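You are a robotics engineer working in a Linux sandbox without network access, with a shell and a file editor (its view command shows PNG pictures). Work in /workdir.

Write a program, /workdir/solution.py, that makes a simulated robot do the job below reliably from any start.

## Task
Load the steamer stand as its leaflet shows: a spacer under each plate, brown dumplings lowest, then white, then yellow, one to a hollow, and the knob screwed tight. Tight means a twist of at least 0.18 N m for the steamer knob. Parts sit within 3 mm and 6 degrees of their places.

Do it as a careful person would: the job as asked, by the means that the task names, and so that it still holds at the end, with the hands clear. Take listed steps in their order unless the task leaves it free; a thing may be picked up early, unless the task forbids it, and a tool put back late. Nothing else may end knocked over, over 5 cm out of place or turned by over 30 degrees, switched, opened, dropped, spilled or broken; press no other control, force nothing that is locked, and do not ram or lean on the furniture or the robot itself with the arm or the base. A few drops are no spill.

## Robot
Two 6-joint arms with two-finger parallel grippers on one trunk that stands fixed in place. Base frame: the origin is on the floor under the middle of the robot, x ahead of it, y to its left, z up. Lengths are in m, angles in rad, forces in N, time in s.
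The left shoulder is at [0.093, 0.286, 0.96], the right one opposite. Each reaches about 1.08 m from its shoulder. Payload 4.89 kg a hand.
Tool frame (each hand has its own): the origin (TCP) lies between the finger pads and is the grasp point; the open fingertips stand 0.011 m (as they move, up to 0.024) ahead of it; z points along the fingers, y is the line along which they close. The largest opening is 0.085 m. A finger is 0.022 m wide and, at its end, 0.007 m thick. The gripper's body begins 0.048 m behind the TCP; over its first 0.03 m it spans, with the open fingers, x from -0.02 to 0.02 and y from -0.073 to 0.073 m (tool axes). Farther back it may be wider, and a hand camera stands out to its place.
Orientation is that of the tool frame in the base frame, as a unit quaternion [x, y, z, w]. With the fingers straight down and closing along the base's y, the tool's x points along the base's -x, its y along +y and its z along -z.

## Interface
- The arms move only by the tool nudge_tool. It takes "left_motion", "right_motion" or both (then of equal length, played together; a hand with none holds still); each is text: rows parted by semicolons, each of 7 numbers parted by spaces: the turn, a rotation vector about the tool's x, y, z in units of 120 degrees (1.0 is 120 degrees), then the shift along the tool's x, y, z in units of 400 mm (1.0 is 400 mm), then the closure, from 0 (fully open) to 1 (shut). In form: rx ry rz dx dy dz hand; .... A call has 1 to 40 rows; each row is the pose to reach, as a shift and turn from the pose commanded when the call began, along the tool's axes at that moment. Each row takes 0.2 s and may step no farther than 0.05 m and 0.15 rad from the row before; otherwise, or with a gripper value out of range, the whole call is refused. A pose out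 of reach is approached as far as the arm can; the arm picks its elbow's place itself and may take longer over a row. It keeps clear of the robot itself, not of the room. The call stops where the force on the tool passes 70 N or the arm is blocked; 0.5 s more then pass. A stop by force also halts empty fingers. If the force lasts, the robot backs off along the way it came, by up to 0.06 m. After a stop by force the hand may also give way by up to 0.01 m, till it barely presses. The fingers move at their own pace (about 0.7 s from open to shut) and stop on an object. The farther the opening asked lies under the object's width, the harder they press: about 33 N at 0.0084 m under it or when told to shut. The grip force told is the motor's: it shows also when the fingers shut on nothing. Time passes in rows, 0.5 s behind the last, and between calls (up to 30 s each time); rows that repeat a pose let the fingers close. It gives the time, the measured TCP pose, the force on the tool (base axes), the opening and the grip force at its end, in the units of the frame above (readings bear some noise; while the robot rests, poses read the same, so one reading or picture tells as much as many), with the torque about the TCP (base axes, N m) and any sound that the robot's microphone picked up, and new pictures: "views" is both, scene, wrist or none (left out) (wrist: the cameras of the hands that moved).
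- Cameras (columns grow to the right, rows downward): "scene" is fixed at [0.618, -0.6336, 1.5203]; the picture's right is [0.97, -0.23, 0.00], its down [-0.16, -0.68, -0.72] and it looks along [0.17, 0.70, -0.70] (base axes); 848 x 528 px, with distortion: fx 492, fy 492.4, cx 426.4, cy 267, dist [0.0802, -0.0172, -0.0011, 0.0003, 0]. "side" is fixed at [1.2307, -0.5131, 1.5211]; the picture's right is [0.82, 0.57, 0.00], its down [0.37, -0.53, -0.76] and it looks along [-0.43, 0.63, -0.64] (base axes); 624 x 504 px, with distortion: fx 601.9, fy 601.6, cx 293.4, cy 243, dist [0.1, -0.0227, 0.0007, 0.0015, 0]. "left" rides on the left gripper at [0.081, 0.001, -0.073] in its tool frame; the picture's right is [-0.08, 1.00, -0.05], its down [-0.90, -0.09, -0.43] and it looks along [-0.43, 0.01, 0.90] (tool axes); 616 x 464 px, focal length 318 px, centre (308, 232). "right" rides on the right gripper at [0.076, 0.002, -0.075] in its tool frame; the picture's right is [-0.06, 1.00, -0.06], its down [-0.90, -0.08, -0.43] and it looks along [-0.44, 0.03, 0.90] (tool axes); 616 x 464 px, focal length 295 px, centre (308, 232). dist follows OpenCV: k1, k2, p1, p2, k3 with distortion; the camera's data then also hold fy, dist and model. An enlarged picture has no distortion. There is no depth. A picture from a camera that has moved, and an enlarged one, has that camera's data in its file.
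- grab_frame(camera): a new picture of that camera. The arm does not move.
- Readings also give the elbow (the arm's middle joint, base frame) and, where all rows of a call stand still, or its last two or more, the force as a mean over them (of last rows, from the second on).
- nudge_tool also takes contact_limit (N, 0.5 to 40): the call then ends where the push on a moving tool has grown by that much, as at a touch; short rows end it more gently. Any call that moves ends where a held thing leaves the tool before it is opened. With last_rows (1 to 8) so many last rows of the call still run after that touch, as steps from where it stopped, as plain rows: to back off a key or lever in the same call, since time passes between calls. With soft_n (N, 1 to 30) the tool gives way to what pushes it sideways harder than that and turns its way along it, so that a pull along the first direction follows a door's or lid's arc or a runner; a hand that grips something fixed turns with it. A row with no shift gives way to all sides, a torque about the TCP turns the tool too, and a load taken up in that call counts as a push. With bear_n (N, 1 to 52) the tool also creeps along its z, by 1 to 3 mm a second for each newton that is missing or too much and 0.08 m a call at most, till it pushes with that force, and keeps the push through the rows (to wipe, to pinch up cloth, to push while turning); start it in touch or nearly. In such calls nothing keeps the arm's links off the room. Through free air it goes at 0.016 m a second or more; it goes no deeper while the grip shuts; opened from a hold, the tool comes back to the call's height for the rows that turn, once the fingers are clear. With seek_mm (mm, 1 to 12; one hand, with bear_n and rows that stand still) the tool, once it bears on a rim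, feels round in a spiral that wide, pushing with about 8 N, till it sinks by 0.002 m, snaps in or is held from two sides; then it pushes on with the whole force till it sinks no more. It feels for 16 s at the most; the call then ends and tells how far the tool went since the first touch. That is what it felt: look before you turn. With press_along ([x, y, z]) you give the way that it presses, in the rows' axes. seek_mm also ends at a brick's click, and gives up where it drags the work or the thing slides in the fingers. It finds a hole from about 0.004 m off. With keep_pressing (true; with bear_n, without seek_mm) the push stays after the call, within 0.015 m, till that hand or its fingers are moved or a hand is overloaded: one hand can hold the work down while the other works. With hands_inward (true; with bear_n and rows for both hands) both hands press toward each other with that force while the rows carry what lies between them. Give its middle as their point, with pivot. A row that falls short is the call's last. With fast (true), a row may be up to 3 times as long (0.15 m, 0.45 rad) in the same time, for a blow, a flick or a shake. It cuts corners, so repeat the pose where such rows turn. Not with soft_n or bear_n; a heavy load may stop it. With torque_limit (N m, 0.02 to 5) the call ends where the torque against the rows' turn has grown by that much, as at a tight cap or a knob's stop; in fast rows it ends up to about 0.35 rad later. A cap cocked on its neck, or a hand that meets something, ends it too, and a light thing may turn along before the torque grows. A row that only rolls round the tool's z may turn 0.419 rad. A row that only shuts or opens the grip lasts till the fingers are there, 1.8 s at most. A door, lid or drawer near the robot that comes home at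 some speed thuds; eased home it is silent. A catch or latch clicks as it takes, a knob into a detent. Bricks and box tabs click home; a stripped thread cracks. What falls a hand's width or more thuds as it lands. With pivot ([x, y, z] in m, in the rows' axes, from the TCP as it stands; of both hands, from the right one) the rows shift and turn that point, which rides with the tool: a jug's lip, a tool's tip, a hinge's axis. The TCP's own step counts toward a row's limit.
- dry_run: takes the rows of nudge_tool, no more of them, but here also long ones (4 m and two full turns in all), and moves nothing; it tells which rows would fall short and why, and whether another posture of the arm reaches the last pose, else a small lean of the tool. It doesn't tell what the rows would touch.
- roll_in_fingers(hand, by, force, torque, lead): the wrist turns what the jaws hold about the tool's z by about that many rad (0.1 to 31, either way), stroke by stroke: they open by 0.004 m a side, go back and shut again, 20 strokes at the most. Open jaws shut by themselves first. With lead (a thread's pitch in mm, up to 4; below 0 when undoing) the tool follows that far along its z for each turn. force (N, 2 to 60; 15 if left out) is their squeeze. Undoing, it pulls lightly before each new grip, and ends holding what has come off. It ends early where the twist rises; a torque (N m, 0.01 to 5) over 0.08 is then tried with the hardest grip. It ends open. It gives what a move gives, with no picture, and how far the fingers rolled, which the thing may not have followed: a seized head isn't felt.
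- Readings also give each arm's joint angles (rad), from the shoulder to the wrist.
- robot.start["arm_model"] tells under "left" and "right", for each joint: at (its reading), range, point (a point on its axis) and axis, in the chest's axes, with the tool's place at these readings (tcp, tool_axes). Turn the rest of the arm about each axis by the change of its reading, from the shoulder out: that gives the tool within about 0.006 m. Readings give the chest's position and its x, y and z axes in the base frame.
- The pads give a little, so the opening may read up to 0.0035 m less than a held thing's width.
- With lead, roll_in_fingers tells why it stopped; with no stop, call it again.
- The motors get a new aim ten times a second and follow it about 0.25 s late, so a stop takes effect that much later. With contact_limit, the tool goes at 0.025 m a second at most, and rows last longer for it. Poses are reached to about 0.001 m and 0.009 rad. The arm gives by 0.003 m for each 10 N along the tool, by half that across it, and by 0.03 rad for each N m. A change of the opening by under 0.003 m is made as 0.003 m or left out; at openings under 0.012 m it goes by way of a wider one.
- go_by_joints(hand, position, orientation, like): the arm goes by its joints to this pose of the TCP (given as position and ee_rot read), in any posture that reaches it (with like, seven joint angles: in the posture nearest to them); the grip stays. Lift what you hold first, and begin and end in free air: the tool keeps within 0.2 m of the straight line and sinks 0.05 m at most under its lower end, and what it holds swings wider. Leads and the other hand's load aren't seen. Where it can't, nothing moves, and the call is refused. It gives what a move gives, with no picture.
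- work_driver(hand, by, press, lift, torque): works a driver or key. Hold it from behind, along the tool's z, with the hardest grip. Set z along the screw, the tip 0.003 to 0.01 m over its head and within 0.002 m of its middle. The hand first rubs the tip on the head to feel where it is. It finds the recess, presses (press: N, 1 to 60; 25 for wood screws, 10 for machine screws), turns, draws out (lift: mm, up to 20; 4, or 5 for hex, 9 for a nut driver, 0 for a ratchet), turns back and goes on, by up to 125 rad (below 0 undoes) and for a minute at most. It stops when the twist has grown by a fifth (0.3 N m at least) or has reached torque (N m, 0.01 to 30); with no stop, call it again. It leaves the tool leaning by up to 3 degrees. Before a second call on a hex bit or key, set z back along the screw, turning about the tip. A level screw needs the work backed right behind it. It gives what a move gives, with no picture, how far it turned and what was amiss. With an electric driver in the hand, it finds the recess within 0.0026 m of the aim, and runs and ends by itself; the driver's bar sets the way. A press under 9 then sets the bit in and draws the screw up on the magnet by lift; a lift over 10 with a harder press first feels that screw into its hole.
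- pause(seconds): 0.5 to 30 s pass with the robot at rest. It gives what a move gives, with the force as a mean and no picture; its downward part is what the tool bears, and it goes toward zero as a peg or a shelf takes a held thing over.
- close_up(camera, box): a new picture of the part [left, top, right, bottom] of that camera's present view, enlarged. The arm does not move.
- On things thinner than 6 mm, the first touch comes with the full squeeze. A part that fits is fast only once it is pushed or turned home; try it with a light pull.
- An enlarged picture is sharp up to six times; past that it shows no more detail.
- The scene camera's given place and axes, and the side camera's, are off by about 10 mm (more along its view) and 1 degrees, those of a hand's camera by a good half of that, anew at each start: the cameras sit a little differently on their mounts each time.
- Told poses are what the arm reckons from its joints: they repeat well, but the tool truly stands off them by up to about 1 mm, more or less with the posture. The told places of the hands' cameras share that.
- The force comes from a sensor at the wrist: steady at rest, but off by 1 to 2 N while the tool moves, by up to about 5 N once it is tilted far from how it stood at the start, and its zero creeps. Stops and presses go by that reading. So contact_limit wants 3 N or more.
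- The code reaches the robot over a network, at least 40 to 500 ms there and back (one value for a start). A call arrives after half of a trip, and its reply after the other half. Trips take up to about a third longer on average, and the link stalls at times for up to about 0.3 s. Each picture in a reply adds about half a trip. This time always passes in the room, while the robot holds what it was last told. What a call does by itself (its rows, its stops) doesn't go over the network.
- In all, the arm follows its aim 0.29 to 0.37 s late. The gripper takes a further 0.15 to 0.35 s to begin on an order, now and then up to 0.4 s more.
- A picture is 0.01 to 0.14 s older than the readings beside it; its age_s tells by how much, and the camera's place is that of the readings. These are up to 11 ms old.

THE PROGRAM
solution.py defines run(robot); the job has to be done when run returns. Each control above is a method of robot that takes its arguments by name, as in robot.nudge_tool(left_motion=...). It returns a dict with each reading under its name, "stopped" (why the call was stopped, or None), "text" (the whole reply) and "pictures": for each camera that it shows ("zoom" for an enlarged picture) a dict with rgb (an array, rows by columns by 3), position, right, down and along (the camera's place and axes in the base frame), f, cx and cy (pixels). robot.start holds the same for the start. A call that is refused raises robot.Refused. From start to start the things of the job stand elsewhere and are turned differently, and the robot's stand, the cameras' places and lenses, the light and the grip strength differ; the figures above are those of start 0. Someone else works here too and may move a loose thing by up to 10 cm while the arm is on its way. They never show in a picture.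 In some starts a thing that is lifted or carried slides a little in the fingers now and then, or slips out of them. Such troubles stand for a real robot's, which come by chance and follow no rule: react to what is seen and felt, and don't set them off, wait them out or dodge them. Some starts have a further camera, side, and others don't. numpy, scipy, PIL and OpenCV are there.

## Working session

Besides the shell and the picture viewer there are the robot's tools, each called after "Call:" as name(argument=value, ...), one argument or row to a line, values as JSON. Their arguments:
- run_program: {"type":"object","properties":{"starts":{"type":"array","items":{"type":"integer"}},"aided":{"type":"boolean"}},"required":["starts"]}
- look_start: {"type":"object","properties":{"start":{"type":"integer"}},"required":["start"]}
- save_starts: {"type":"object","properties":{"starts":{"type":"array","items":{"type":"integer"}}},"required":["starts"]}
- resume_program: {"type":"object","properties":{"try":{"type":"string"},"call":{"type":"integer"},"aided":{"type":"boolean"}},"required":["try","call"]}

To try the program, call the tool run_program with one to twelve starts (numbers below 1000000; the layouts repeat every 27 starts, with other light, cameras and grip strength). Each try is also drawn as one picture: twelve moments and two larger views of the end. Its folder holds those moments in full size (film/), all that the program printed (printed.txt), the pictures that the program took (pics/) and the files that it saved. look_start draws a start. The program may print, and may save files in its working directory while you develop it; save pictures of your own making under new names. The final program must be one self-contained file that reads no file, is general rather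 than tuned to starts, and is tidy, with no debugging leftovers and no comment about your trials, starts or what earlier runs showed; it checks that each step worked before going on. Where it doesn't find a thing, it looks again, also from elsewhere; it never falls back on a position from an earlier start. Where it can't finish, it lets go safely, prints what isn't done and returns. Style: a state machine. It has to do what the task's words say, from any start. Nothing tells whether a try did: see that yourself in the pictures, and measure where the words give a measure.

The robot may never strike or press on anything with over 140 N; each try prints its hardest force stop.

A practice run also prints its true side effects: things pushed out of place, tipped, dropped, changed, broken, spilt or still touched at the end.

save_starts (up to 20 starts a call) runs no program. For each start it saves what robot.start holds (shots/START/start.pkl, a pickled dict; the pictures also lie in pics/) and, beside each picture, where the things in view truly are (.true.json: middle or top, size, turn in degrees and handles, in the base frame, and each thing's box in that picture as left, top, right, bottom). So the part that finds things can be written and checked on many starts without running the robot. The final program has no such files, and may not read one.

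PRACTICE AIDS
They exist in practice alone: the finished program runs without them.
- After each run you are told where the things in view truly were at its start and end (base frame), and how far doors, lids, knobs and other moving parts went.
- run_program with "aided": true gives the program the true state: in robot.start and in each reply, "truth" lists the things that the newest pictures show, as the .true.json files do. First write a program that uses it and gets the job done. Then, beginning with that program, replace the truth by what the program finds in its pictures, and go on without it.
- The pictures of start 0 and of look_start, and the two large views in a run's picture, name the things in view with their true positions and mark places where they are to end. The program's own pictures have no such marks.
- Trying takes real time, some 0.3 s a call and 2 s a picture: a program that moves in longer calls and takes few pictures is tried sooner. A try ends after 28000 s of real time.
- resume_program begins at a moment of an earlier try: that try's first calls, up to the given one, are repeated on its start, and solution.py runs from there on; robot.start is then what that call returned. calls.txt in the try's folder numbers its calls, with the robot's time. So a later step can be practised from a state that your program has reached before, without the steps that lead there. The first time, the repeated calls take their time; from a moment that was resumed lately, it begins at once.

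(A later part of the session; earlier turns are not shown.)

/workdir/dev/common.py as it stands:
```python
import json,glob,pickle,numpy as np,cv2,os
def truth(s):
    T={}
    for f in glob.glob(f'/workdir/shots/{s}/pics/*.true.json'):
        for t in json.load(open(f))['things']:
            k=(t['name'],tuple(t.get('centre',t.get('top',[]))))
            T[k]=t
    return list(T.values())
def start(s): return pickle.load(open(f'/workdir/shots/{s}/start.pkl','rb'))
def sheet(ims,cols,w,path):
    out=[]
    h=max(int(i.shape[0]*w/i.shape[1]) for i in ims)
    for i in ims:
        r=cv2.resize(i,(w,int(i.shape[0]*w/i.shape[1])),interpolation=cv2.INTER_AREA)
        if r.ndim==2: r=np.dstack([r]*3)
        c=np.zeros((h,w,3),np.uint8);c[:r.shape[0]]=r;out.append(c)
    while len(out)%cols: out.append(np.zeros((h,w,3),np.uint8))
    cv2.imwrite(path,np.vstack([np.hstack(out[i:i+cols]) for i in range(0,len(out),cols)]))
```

View /workdir/pics/s0.png

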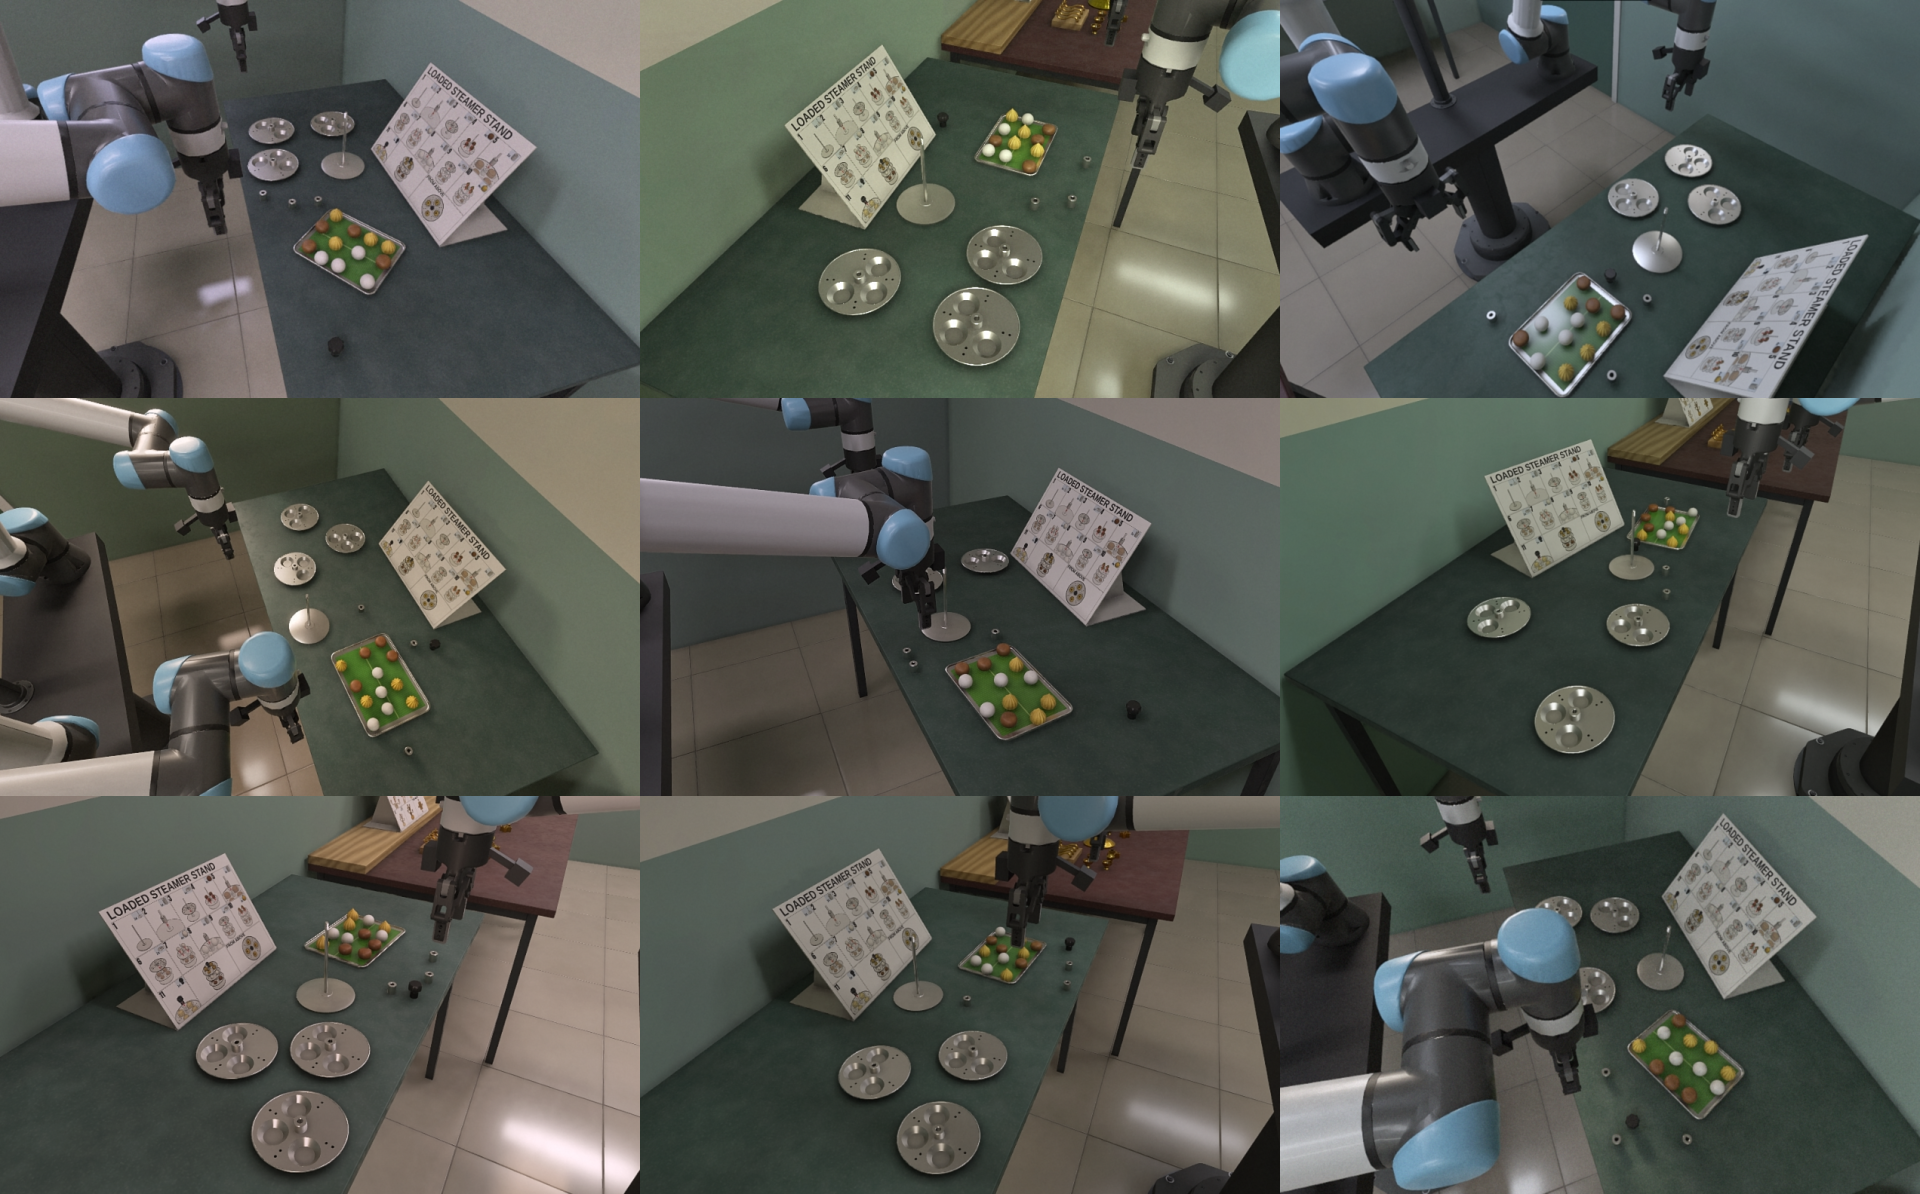

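View /workdir/pics/s1.png

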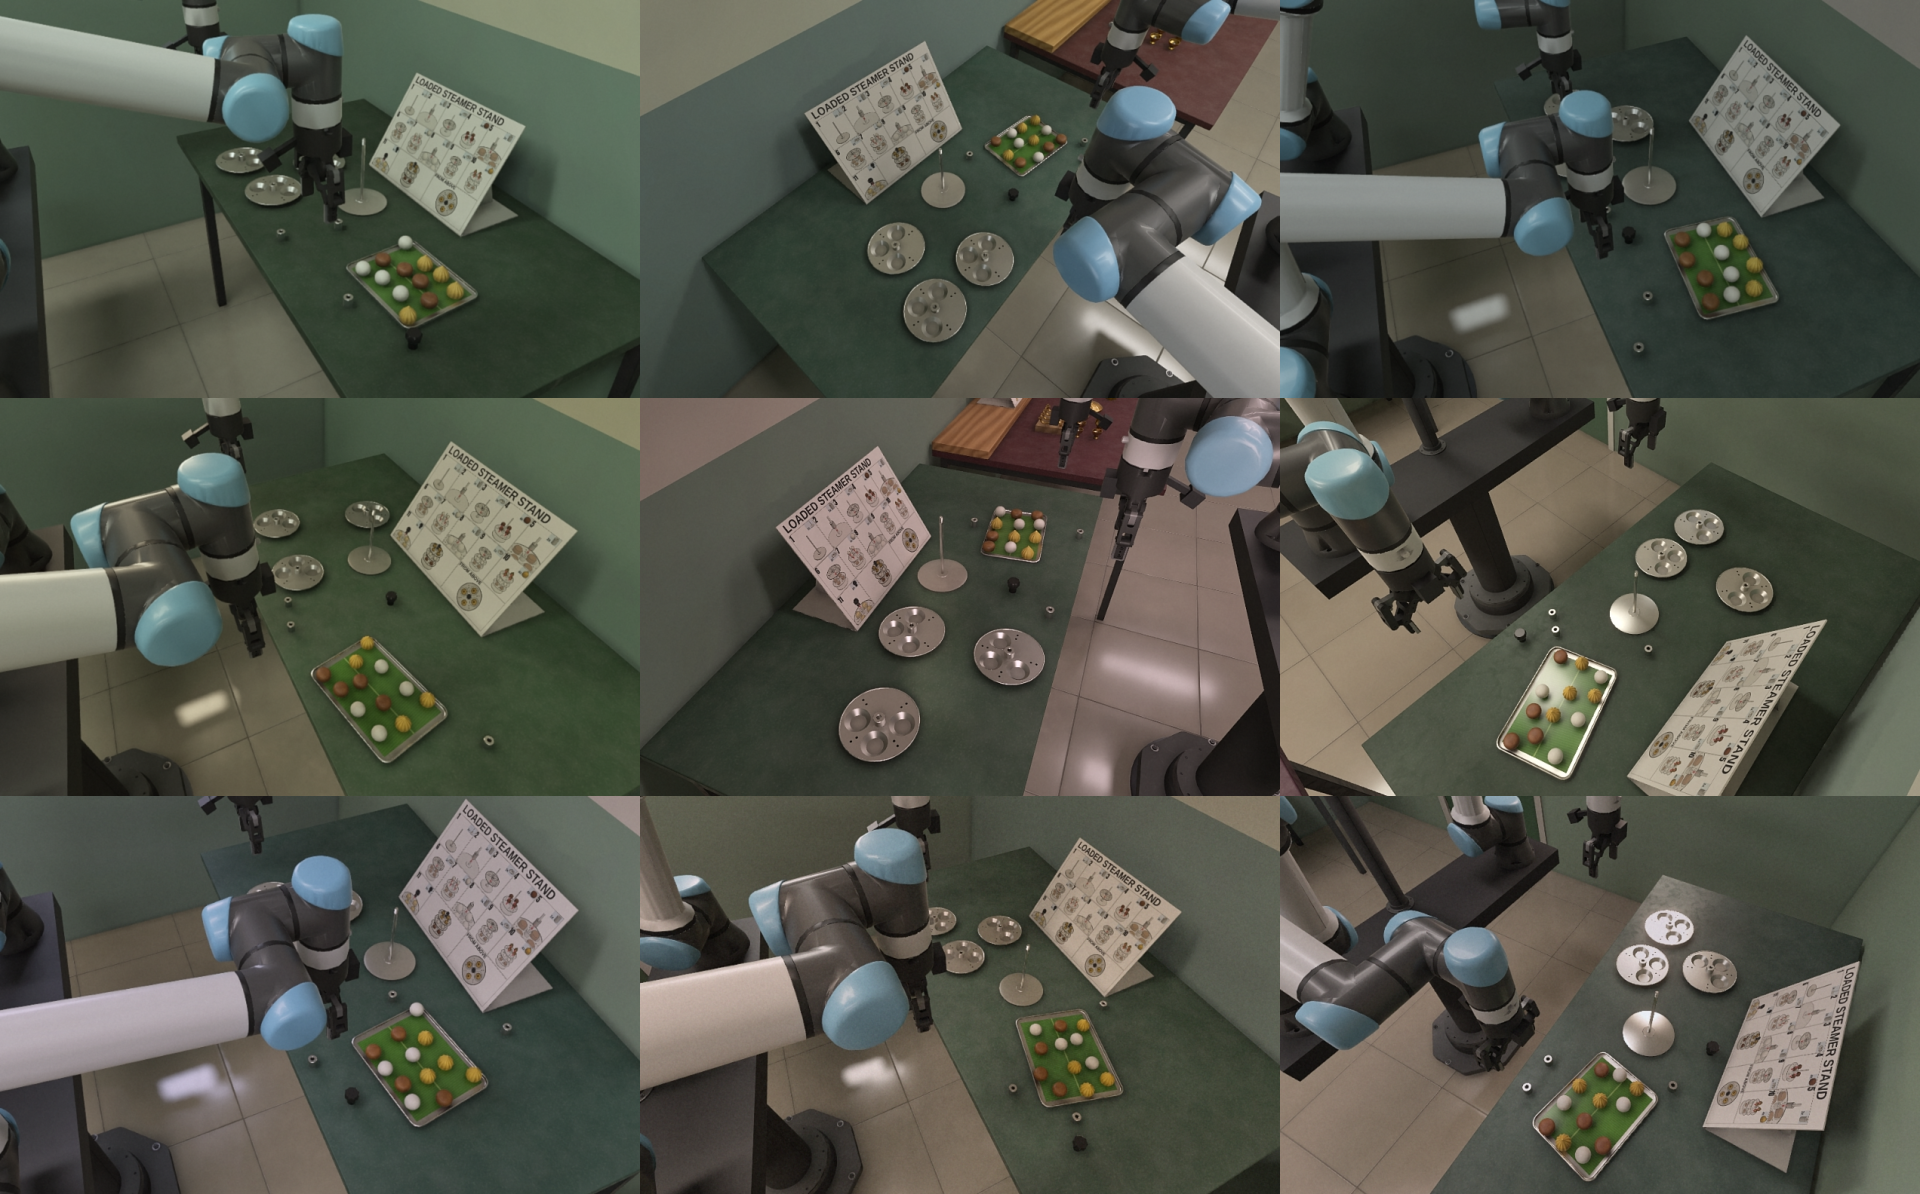

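View /workdir/pics/s2.png

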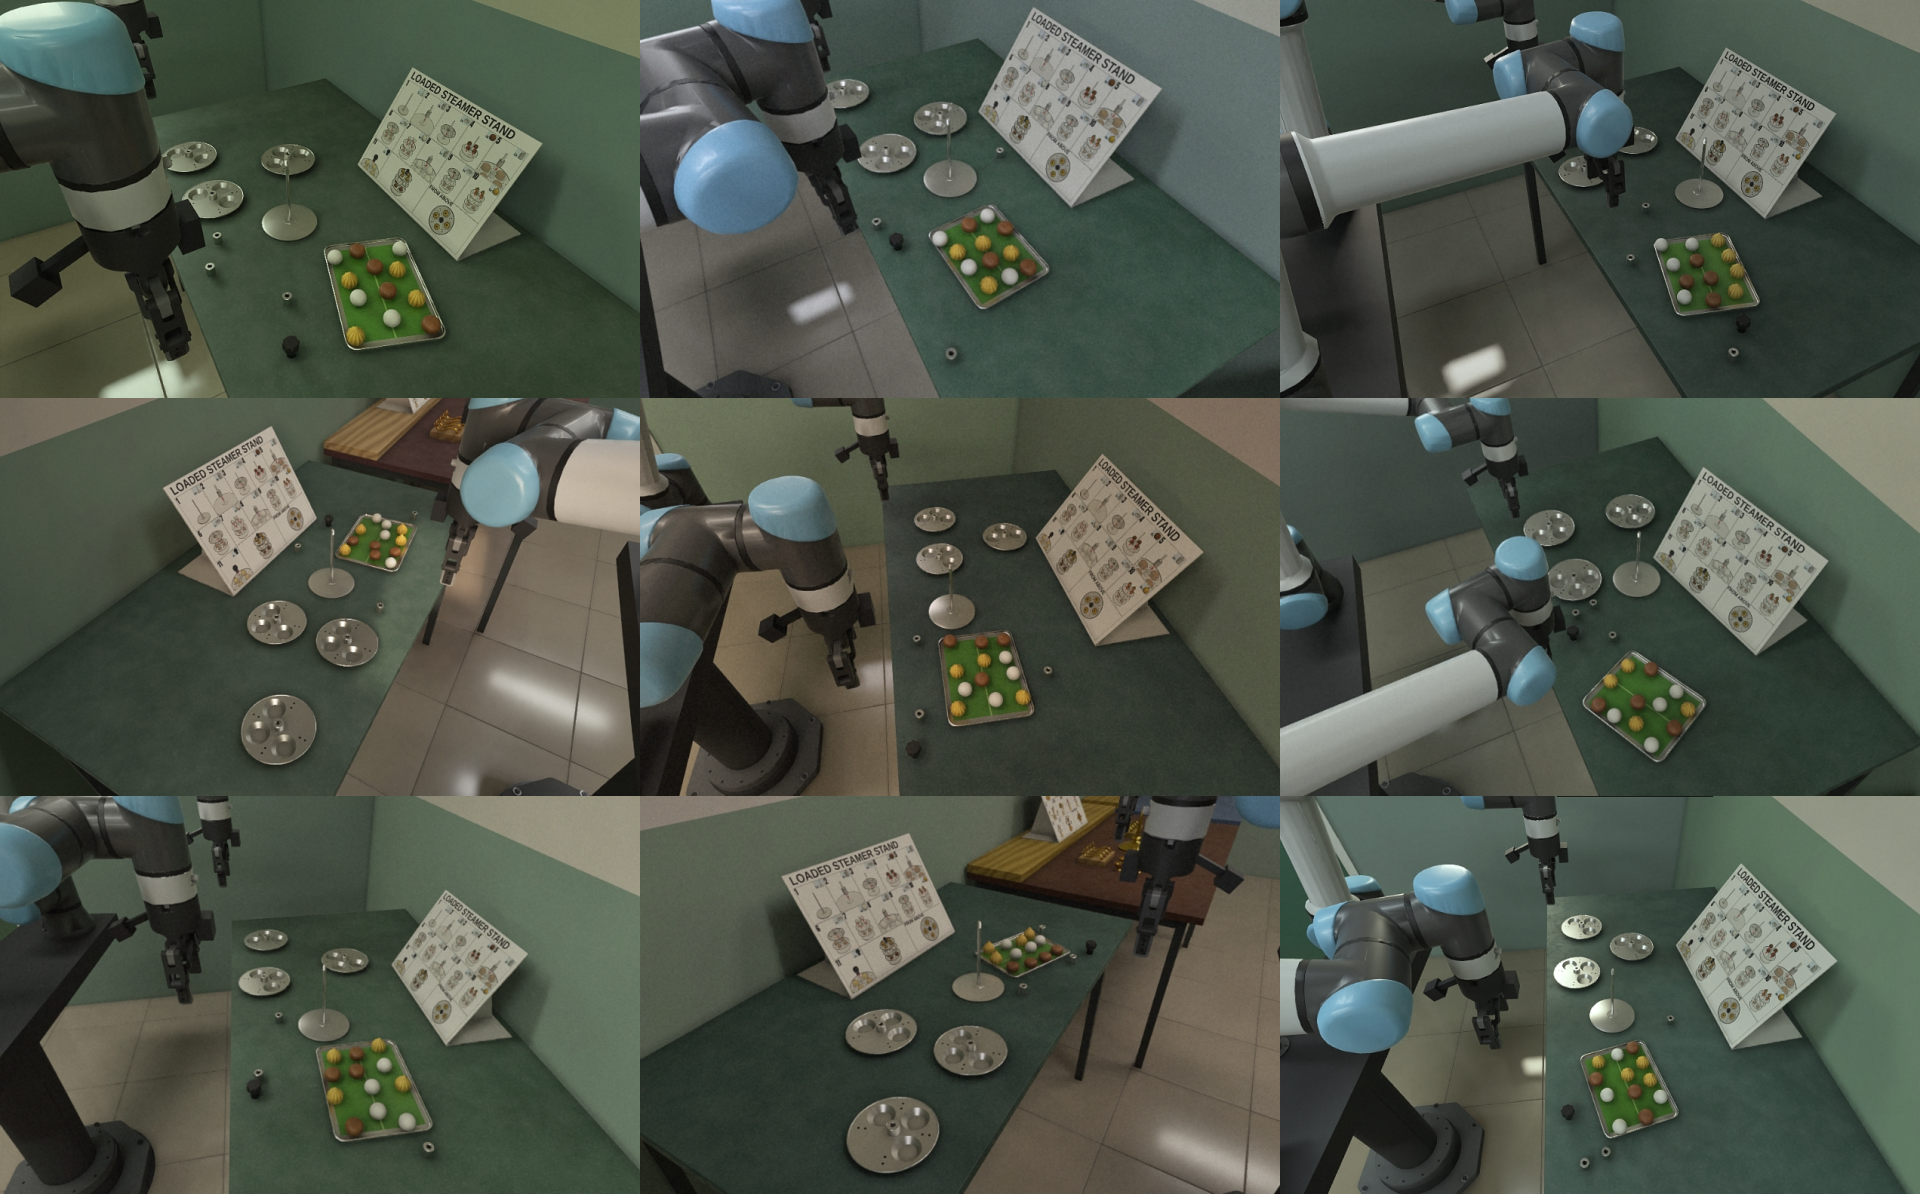

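```bash
cd /workdir; cat > solution.py <<'E'
def run(robot):
    print(robot.start.get('truth'))
    print([a for a in dir(robot) if not a.startswith('_')])
    for box in ([125,70,375,315],[130,110,250,230],[220,80,340,200],[170,190,290,310],[250,140,370,260],[375,290,495,380],[385,160,485,290],[490,220,590,290],[395,140,545,230],[325,385,470,510]):
        r=robot.close_up(camera='scene',box=box)
        print(r['text'],{k:v for k,v in r['pictures']['zoom'].items() if k!='rgb'},r['pictures']['zoom']['rgb'].shape)
        print(r.get('truth'))
E
```

```text
(no output)
```

Call:
run_program(
  starts=[6],
  aided=true,
)

```text
start 6: the program ran to its end; ended at 6 s after 10 calls; force stops 0; side effects: none; picture: runs/003_start6/film.png
truly, at the start (base frame, m): steamer stand middle [0.812, 0.062, 0.837], turned -8.0 degrees; spacer tube middle [0.641, -0.221, 0.751], turned -73.0 degrees; steamer plate middle [0.712, 0.226, 0.754], turned -47.0 degrees; jaggery dumpling middle [0.805, -0.141, 0.754], turned -172.0 degrees; jaggery dumpling middle [0.8, -0.198, 0.754], turned 21.0 degrees; jaggery dumpling middle [0.851, -0.24, 0.754], turned -11.0 degrees; jaggery dumpling middle [0.86, -0.135, 0.754], turned -59.0 degrees; spacer tube middle [0.619, -0.118, 0.751], turned -133.0 degrees; steamer plate middle [0.663, 0.421, 0.754], turned -50.0 degrees; rice dumpling middle [0.801, -0.247, 0.759], turned 155.0 degrees; rice dumpling middle [0.927, -0.191, 0.759], turned -49.0 degrees; rice dumpling middle [0.879, -0.185, 0.759], turned 15.0 degrees; rice dumpling middle [0.874, -0.317, 0.759], turned 153.0 degrees; spacer tube middle [0.682, -0.03, 0.751], turned 44.0 degrees; steamer plate middle [0.871, 0.32, 0.754], turned -45.0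 degrees; saffron dumpling middle [0.929, -0.132, 0.761], turned -75.0 degrees
truly, at the end (base frame, m): steamer stand middle [0.812, 0.062, 0.837], turned -8.0 degrees; spacer tube middle [0.641, -0.221, 0.751], turned -73.0 degrees; steamer plate middle [0.712, 0.226, 0.754], turned -47.0 degrees; jaggery dumpling middle [0.805, -0.141, 0.754], turned -172.0 degrees; jaggery dumpling middle [0.8, -0.198, 0.754], turned 21.0 degrees; jaggery dumpling middle [0.851, -0.24, 0.754], turned -11.0 degrees; jaggery dumpling middle [0.86, -0.135, 0.754], turned -59.0 degrees; spacer tube middle [0.619, -0.118, 0.751], turned -133.0 degrees; steamer plate middle [0.663, 0.421, 0.754], turned -50.0 degrees; rice dumpling middle [0.801, -0.247, 0.759], turned 155.0 degrees; rice dumpling middle [0.927, -0.191, 0.759], turned -49.0 degrees; rice dumpling middle [0.879, -0.185, 0.759], turned 15.0 degrees; rice dumpling middle [0.874, -0.317, 0.759], turned 153.0 degrees; spacer tube middle [0.682, -0.03, 0.751], turned 44.0 degrees; steamer plate middle [0.871, 0.32, 0.754], turned -45.0 degrees; saffron dumpling middle [0.929, -0.132, 0.761], turned -75.0 degrees
': array([-0.2873,  0.501 , -0.8164]), 'along': array([ 0.4061, -0.7082, -0.5775]), 'f': 2558.6, 'cx': 572.1, 'cy': -581.4, 'age_s': 0.104} (527, 848, 3)
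[{'name': 'steamer stand', 'centre': [0.812, 0.062, 0.837], 'size': [0.139, 0.139, 0.197], 'yaw': -8.0, 'tilt': 0, 'foot_top_z': [0.739, 0.936]}, {'name': 'spacer tube', 'centre': [0.641, -0.221, 0.751], 'size': [0.021, 0.021, 0.025], 'yaw': -73.0, 'tilt': 0, 'foot_top_z': [0.739, 0.764]}, {'name': 'steamer plate', 'centre': [0.712, 0.226, 0.754], 'size': [0.161, 0.161, 0.031], 'yaw': -47.0, 'tilt': 0, 'foot_top_z': [0.739, 0.77]}, {'name': 'jaggery dumpling', 'centre': [0.805, -0.141, 0.754], 'size': [0.037, 0.037, 0.023], 'yaw': -172.0, 'tilt': 0, 'foot_top_z': [0.743, 0.766]}, {'name': 'jaggery dumpling', 'centre': [0.8, -0.198, 0.754], 'size': [0.037, 0.037, 0.023], 'yaw': 21.0, 'tilt': 0, 'foot_top_z': [0.743, 0.766]}, {'name': 'jaggery dumpling', 'centre': [0.851, -0.24, 0.754], 'size': [0.037, 0.037, 0.023], 'yaw': -11.0, 'tilt': 0, 'foot_top_z': [0.743, 0.766]}, {'name': 'jaggery dumpling', 'centre': [0.86, -0.135, 0.754], 'size': [0.037, 0.037, 0.023], 'yaw': -59.0, 'tilt': 0, 'foot_top_z': [0.743, 0.766]}, {'name': 'spacer tube', 'centre': [0.619, -0.118, 0.751], 'size': [0.021, 0.021, 0.025], 'yaw': -133.0, 'tilt': 0, 'foot_top_z': [0.739, 0.764]}, {'name': 'steamer plate', 'centre': [0.663, 0.421, 0.754], 'size': [0.161, 0.161, 0.031], 'yaw': -50.0, 'tilt': 0, 'foot_top_z': [0.739, 0.77]}, {'name': 'rice dumpling', 'centre': [0.801, -0.247, 0.759], 'size': [0.035, 0.035, 0.032], 'yaw': 155.0, 'tilt': 0, 'foot_top_z': [0.743, 0.775]}, {'name': 'rice dumpling', 'centre': [0.927, -0.191, 0.759], 'size': [0.035, 0.035, 0.032], 'yaw': -49.0, 'tilt': 0, 'foot_top_z': [0.743, 0.775]}, {'name': 'rice dumpling', 'centre': [0.879, -0.185, 0.759], 'size': [0.035, 0.035, 0.032], 'yaw': 15.0, 'tilt': 0, 'foot_top_z': [0.743, 0.775]}, {'name': 'rice dumpling', 'centre': [0.874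, -0.317, 0.759], 'size': [0.035, 0.035, 0.032], 'yaw': 153.0, 'tilt': 0, 'foot_top_z': [0.743, 0.775]}, {'name': 'spacer tube', 'centre': [0.682, -0.03, 0.751], 'size': [0.021, 0.021, 0.025], 'yaw': 44.0, 'tilt': 0, 'foot_top_z': [0.739, 0.764]}, {'name': 'steamer plate', 'centre': [0.871, 0.32, 0.754], 'size': [0.161, 0.161, 0.031], 'yaw': -45.0, 'tilt': 0, 'foot_top_z': [0.739, 0.77]}, {'name': 'saffron dumpling', 'centre': [0.929, -0.132, 0.761], 'size': [0.037, 0.037, 0.037], 'yaw': -75.0, 'tilt': 0, 'foot_top_z': [0.743, 0.78]}]
```

```bash
cd /workdir; ls runs/003_start6 runs/003_start6/pics; cut -c1-600 runs/003_start6/printed.txt | sed -n 2,8p; cd dev; python3 -c "
from common import *
f=sorted(glob.glob('/workdir/runs/003_start6/pics/*zoom*.png'))
ims=[cv2.imread(x) for x in f]
sheet(ims[1:5],2,800,'/workdir/pics/a.png');sheet(ims[5:],3,640,'/workdir/pics/b.png')"
```

```text
runs/003_start6:
calls.txt
film
film.png
pics
printed.txt
solution.py

runs/003_start6/pics:
000_left.json
000_left.png
000_right.json
000_right.png
000_scene.json
000_scene.png
000_side.json
000_side.png
001_zoom.json
001_zoom.png
002_zoom.json
002_zoom.png
003_zoom.json
003_zoom.png
004_zoom.json
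004_zoom.png
005_zoom.json
005_zoom.png
006_zoom.json
006_zoom.png
007_zoom.json
007_zoom.png
008_zoom.json
008_zoom.png
009_zoom.json
009_zoom.png
010_zoom.json
010_zoom.png
['Refused', 'start']
2.15 times; it has an f, cx and cy of its own {'position': array([0.3921, 0.8248, 1.3759]), 'right': array([-0.8675, -0.4974,  0.    ]), 'down': array([-0.2873,  0.501 , -0.8164]), 'along': array([ 0.4061, -0.7082, -0.5775]), 'f': 1292.7, 'cx': 812.4, 'cy': 382.9, 'age_s': 0.092} (527, 848, 3)
[{'name': 'steamer stand', 'centre': [0.812, 0.062, 0.837], 'size': [0.139, 0.139, 0.197], 'yaw': -8.0, 'tilt': 0, 'foot_top_z': [0.739, 0.936]}, {'name': 'spacer tube', 'centre': [0.641, -0.221, 0.751], 'size': [0.021, 0.021, 0.025], 'yaw': -73.0, 'tilt': 0, 'foot_top_z': [0.739, 0.764]}, {'name': 'steamer plate', 'centre': [0.712, 0.226, 0.754], 'size': [0.161, 0.161, 0.031], 'yaw': -47.0, 'tilt': 0, 'foot_top_z': [0.739, 0.77]}, {'name': 'jaggery dumpling', 'centre': [0.805, -0.141, 0.754], 'size': [0.037, 0.037, 0.023], 'yaw': -172.0, 'tilt': 0, 'foot_top_z': [0.743, 0.766]}, {'name': 'jag
4.41 times; it has an f, cx and cy of its own {'position': array([0.3921, 0.8248, 1.3759]), 'right': array([-0.8675, -0.4974,  0.    ]), 'down': array([-0.2873,  0.501 , -0.8164]), 'along': array([ 0.4061, -0.7082, -0.5775]), 'f': 2648.2, 'cx': 1482.8, 'cy': 606.8, 'age_s': 0.086} (527, 848, 3)
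[{'name': 'steamer stand', 'centre': [0.812, 0.062, 0.837], 'size': [0.139, 0.139, 0.197], 'yaw': -8.0, 'tilt': 0, 'foot_top_z': [0.739, 0.936]}, {'name': 'spacer tube', 'centre': [0.641, -0.221, 0.751], 'size': [0.021, 0.021, 0.025], 'yaw': -73.0, 'tilt': 0, 'foot_top_z': [0.739, 0.764]}, {'name': 'steamer plate', 'centre': [0.712, 0.226, 0.754], 'size': [0.161, 0.161, 0.031], 'yaw': -47.0, 'tilt': 0, 'foot_top_z': [0.739, 0.77]}, {'name': 'jaggery dumpling', 'centre': [0.805, -0.141, 0.754], 'size': [0.037, 0.037, 0.023], 'yaw': -172.0, 'tilt': 0, 'foot_top_z': [0.743, 0.766]}, {'name': 'jag
4.39 times; it has an f, cx and cy of its own {'position': array([0.3921, 0.8248, 1.3759]), 'right': array([-0.8675, -0.4974,  0.    ]), 'down': array([-0.2873,  0.501 , -0.8164]), 'along': array([ 0.4061, -0.7082, -0.5775]), 'f': 2640.6, 'cx': 1090.4, 'cy': 738.0, 'age_s': 0.102} (527, 848, 3)
[{'name': 'steamer stand', 'centre': [0.812, 0.062, 0.837], 'size': [0.139, 0.139, 0.197], 'yaw': -8.0, 'tilt': 0, 'foot_top_z': [0.739, 0.936]}, {'name': 'spacer tube', 'centre': [0.641, -0.221, 0.751], 'size': [0.021, 0.021, 0.025], 'yaw': -73.0, 'tilt': 0, 'foot_top_z': [0.739, 0.764]}, {'name': 'steamer plate', 'centre': [0.712, 0.226, 0.754], 'size': [0.161, 0.161, 0.031], 'yaw': -47.0, 'tilt': 0, 'foot_top_z': [0.739, 0.77]}, {'name': 'jaggery dumpling', 'centre': [0.805, -0.141, 0.754], 'size': [0.037, 0.037, 0.023], 'yaw': -172.0, 'tilt': 0, 'foot_top_z': [0.743, 0.766]}, {'name': 'jag
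```

View /workdir/pics/a.png

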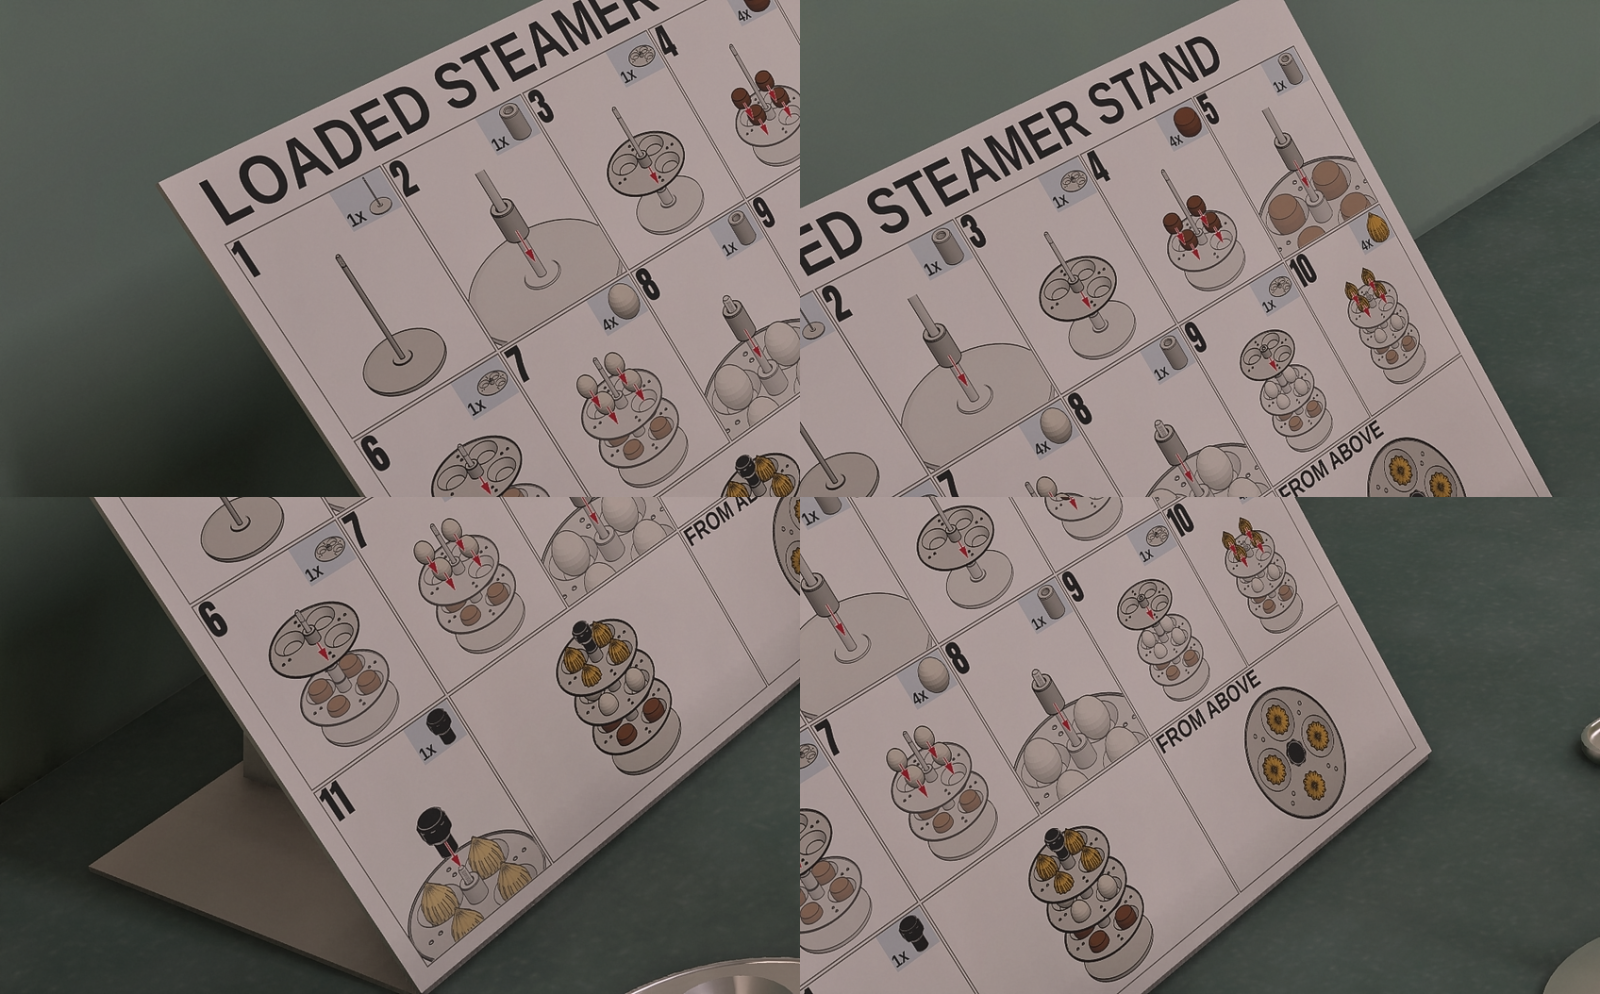

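View /workdir/pics/b.png

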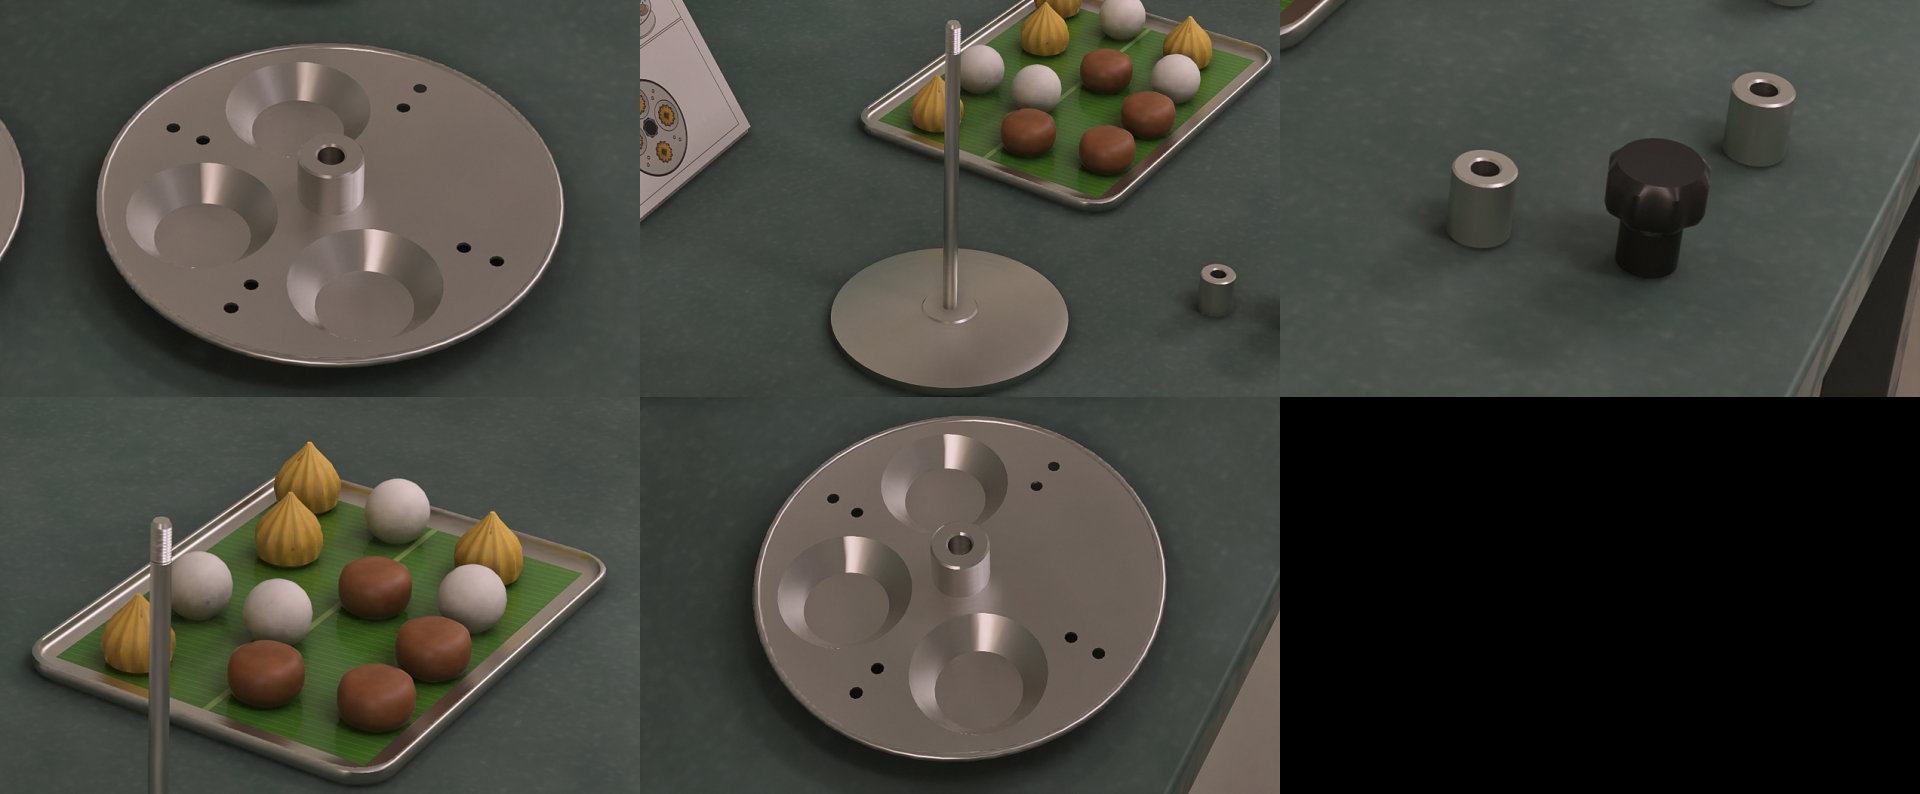

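```bash
cd /workdir/dev; python3 -c "
from common import *
L=np.array([0.06,0.42]);R=np.array([0.06,-0.42])
for s in range(27):
    T=truth(s)
    def P(n): return np.array([t['centre'][:2] for t in T if n in t['name']])
    def d(p,b): return np.linalg.norm(p-b,axis=1)
    st=[t for t in T if 'stand' in t['name']][0]
    print(s,'h',st['size'][2],'z',st['foot_top_z'][0],'stand',P('stand')[0],'L%.2f R%.2f'%(d(P('stand'),L)[0],d(P('stand'),R)[0]),'plates L',d(P('plate'),L).round(2),'sp',np.minimum(d(P('spacer'),L),d(P('spacer'),R)).round(2),'dump',P('dump').mean(0).round(2),'Lmax %.2f Rmax %.2f'%(d(P('dump'),L).max(),d(P('dump'),R).max()), set(t['tilt'] for t in T), len(T))
"; cat ../runs/003_start6/calls.txt | head -3
```

```text
0 h 0.2 z 0.736 stand [0.913 0.291] L0.86 R1.11 plates L [0.64 0.66 0.89] sp [0.62 0.71 0.79] dump [ 0.81 -0.05] Lmax 1.00 Rmax 0.91 {0} 16
1 h 0.203 z 0.742 stand [0.964 0.037] L0.98 R1.01 plates L [0.74 0.7  0.96] sp [0.57 0.66 0.75] dump [ 0.79 -0.26] Lmax 1.08 Rmax 0.83 {0} 16
2 h 0.189 z 0.733 stand [0.848 0.023] L0.88 R0.90 plates L [0.68 0.66 0.83] sp [0.91 0.6  0.91] dump [ 0.8  -0.28] Lmax 1.11 Rmax 0.85 {0} 16
3 h 0.189 z 0.738 stand [ 0.713 -0.12 ] L0.85 R0.72 plates L [0.77 0.83 0.98] sp [0.75 0.93 0.88] dump [ 0.81 -0.37] Lmax 1.15 Rmax 0.84 {0} 16
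4 h 0.176 z 0.748 stand [0.794 0.045] L0.82 R0.87 plates L [0.76 0.75 0.98] sp [0.91 0.72 0.7 ] dump [ 0.8 -0.2] Lmax 1.04 Rmax 0.87 {0} 16
5 h 0.175 z 0.734 stand [0.82  0.221] L0.79 R0.99 plates L [0.62 0.66 0.92] sp [0.71 0.89 0.63] dump [ 0.86 -0.05] Lmax 1.03 Rmax 0.95 {0} 16
6 h 0.197 z 0.739 stand [0.812 0.062] L0.83 R0.89 plates L [0.68 0.6  0.82] sp [0.61 0.64 0.73] dump [ 0.86 -0.2 ] Lmax 1.10 Rmax 0.92 {0} 16
7 h 0.183 z 0.739 stand [0.961 0.091] L0.96 R1.04 plates L [0.71 0.66 0.86] sp [0.64 0.84 0.61] dump [ 0.82 -0.17] Lmax 1.08 Rmax 0.88 {0} 16
8 h 0.195 z 0.748 stand [0.941 0.045] L0.96 R1.00 plates L [0.76 0.64 0.82] sp [0.62 0.67 0.77] dump [ 0.88 -0.24] Lmax 1.16 Rmax 0.91 {0} 16
9 h 0.191 z 0.735 stand [ 0.937 -0.051] L1.00 R0.95 plates L [0.75 0.67 0.89] sp [0.82 0.66 0.7 ] dump [ 0.85 -0.37] Lmax 1.20 Rmax 0.88 {0} 16
10 h 0.196 z 0.747 stand [ 0.963 -0.04 ] L1.01 R0.98 plates L [0.75 0.71 0.92] sp [0.59 0.62 0.94] dump [ 0.83 -0.35] Lmax 1.15 Rmax 0.88 {0} 16
11 h 0.204 z 0.731 stand [0.856 0.005] L0.90 R0.90 plates L [0.68 0.7  0.84] sp [0.66 0.59 0.75] dump [ 0.89 -0.29] Lmax 1.16 Rmax 0.93 {0} 16
12 h 0.178 z 0.738 stand [0.941 0.113] L0.93 R1.03 plates L [0.72 0.69 0.98] sp [0.7  0.84 0.71] dump [ 0.73 -0.27] Lmax 1.04 Rmax 0.76 {0} 16
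13 h 0.201 z 0.738 stand [ 0.947 -0.03 ] L0.99 R0.97 plates L [0.68 0.85 0.91] sp [0.88 0.69 0.55] dump [ 0.8 -0.3] Lmax 1.13 Rmax 0.83 {0} 16
14 h 0.179 z 0.734 stand [ 0.835 -0.074] L0.92 R0.85 plates L [0.78 0.75 0.99] sp [0.68 0.91 0.65] dump [ 0.85 -0.38] Lmax 1.24 Rmax 0.87 {0} 16
15 h 0.187 z 0.748 stand [0.934 0.034] L0.96 R0.98 plates L [0.72 0.66 0.83] sp [0.63 0.89 1.04] dump [ 0.84 -0.26] Lmax 1.13 Rmax 0.91 {0} 16
16 h 0.178 z 0.747 stand [0.858 0.03 ] L0.89 R0.92 plates L [0.71 0.64 0.84] sp [0.67 1.03 0.76] dump [ 0.86 -0.21] Lmax 1.09 Rmax 0.89 {0} 16
17 h 0.205 z 0.75 stand [0.853 0.047] L0.88 R0.92 plates L [0.68 0.66 0.85] sp [0.63 0.99 0.66] dump [ 0.84 -0.22] Lmax 1.10 Rmax 0.88 {0} 16
18 h 0.178 z 0.75 stand [0.852 0.028] L0.88 R0.91 plates L [0.71 0.68 0.92] sp [0.73 0.73 0.71] dump [ 0.9  -0.23] Lmax 1.17 Rmax 0.97 {0} 16
19 h 0.197 z 0.748 stand [ 0.846 -0.005] L0.89 R0.89 plates L [0.73 0.71 0.92] sp [0.54 1.04 0.67] dump [ 0.8  -0.25] Lmax 1.08 Rmax 0.82 {0} 16
20 h 0.184 z 0.748 stand [0.978 0.096] L0.97 R1.05 plates L [0.67 0.65 0.86] sp [0.72 0.82 0.73] dump [ 0.82 -0.15] Lmax 1.01 Rmax 0.92 {0} 16
21 h 0.179 z 0.736 stand [ 0.858 -0.108] L0.96 R0.86 plates L [0.76 0.72 0.92] sp [0.97 0.74 0.69] dump [ 0.81 -0.32] Lmax 1.17 Rmax 0.83 {0} 16
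22 h 0.175 z 0.744 stand [ 0.755 -0.085] L0.86 R0.77 plates L [0.76 0.74 0.97] sp [0.56 0.87 0.64] dump [ 0.8  -0.29] Lmax 1.12 Rmax 0.82 {0} 16
23 h 0.192 z 0.734 stand [0.9   0.248] L0.86 R1.07 plates L [0.68 0.67 0.93] sp [0.78 0.73 0.68] dump [ 0.77 -0.13] Lmax 0.98 Rmax 0.85 {0} 16
24 h 0.188 z 0.735 stand [ 0.857 -0.073] L0.94 R0.87 plates L [0.7  0.64 0.91] sp [0.78 0.66 0.95] dump [ 0.93 -0.29] Lmax 1.24 Rmax 0.95 {0} 16
25 h 0.19 z 0.743 stand [ 0.882 -0.004] L0.92 R0.92 plates L [0.76 0.78 0.96] sp [0.81 0.76 0.66] dump [ 0.82 -0.21] Lmax 1.06 Rmax 0.90 {0} 16
26 h 0.185 z 0.745 stand [0.778 0.096] L0.79 R0.88 plates L [0.63 0.65 0.81] sp [0.95 0.64 0.68] dump [ 0.79 -0.14] Lmax 1.01 Rmax 0.86 {0} 16
1 0.2 s close_up
2 0.8 s close_up
3 1.4 s close_up
```

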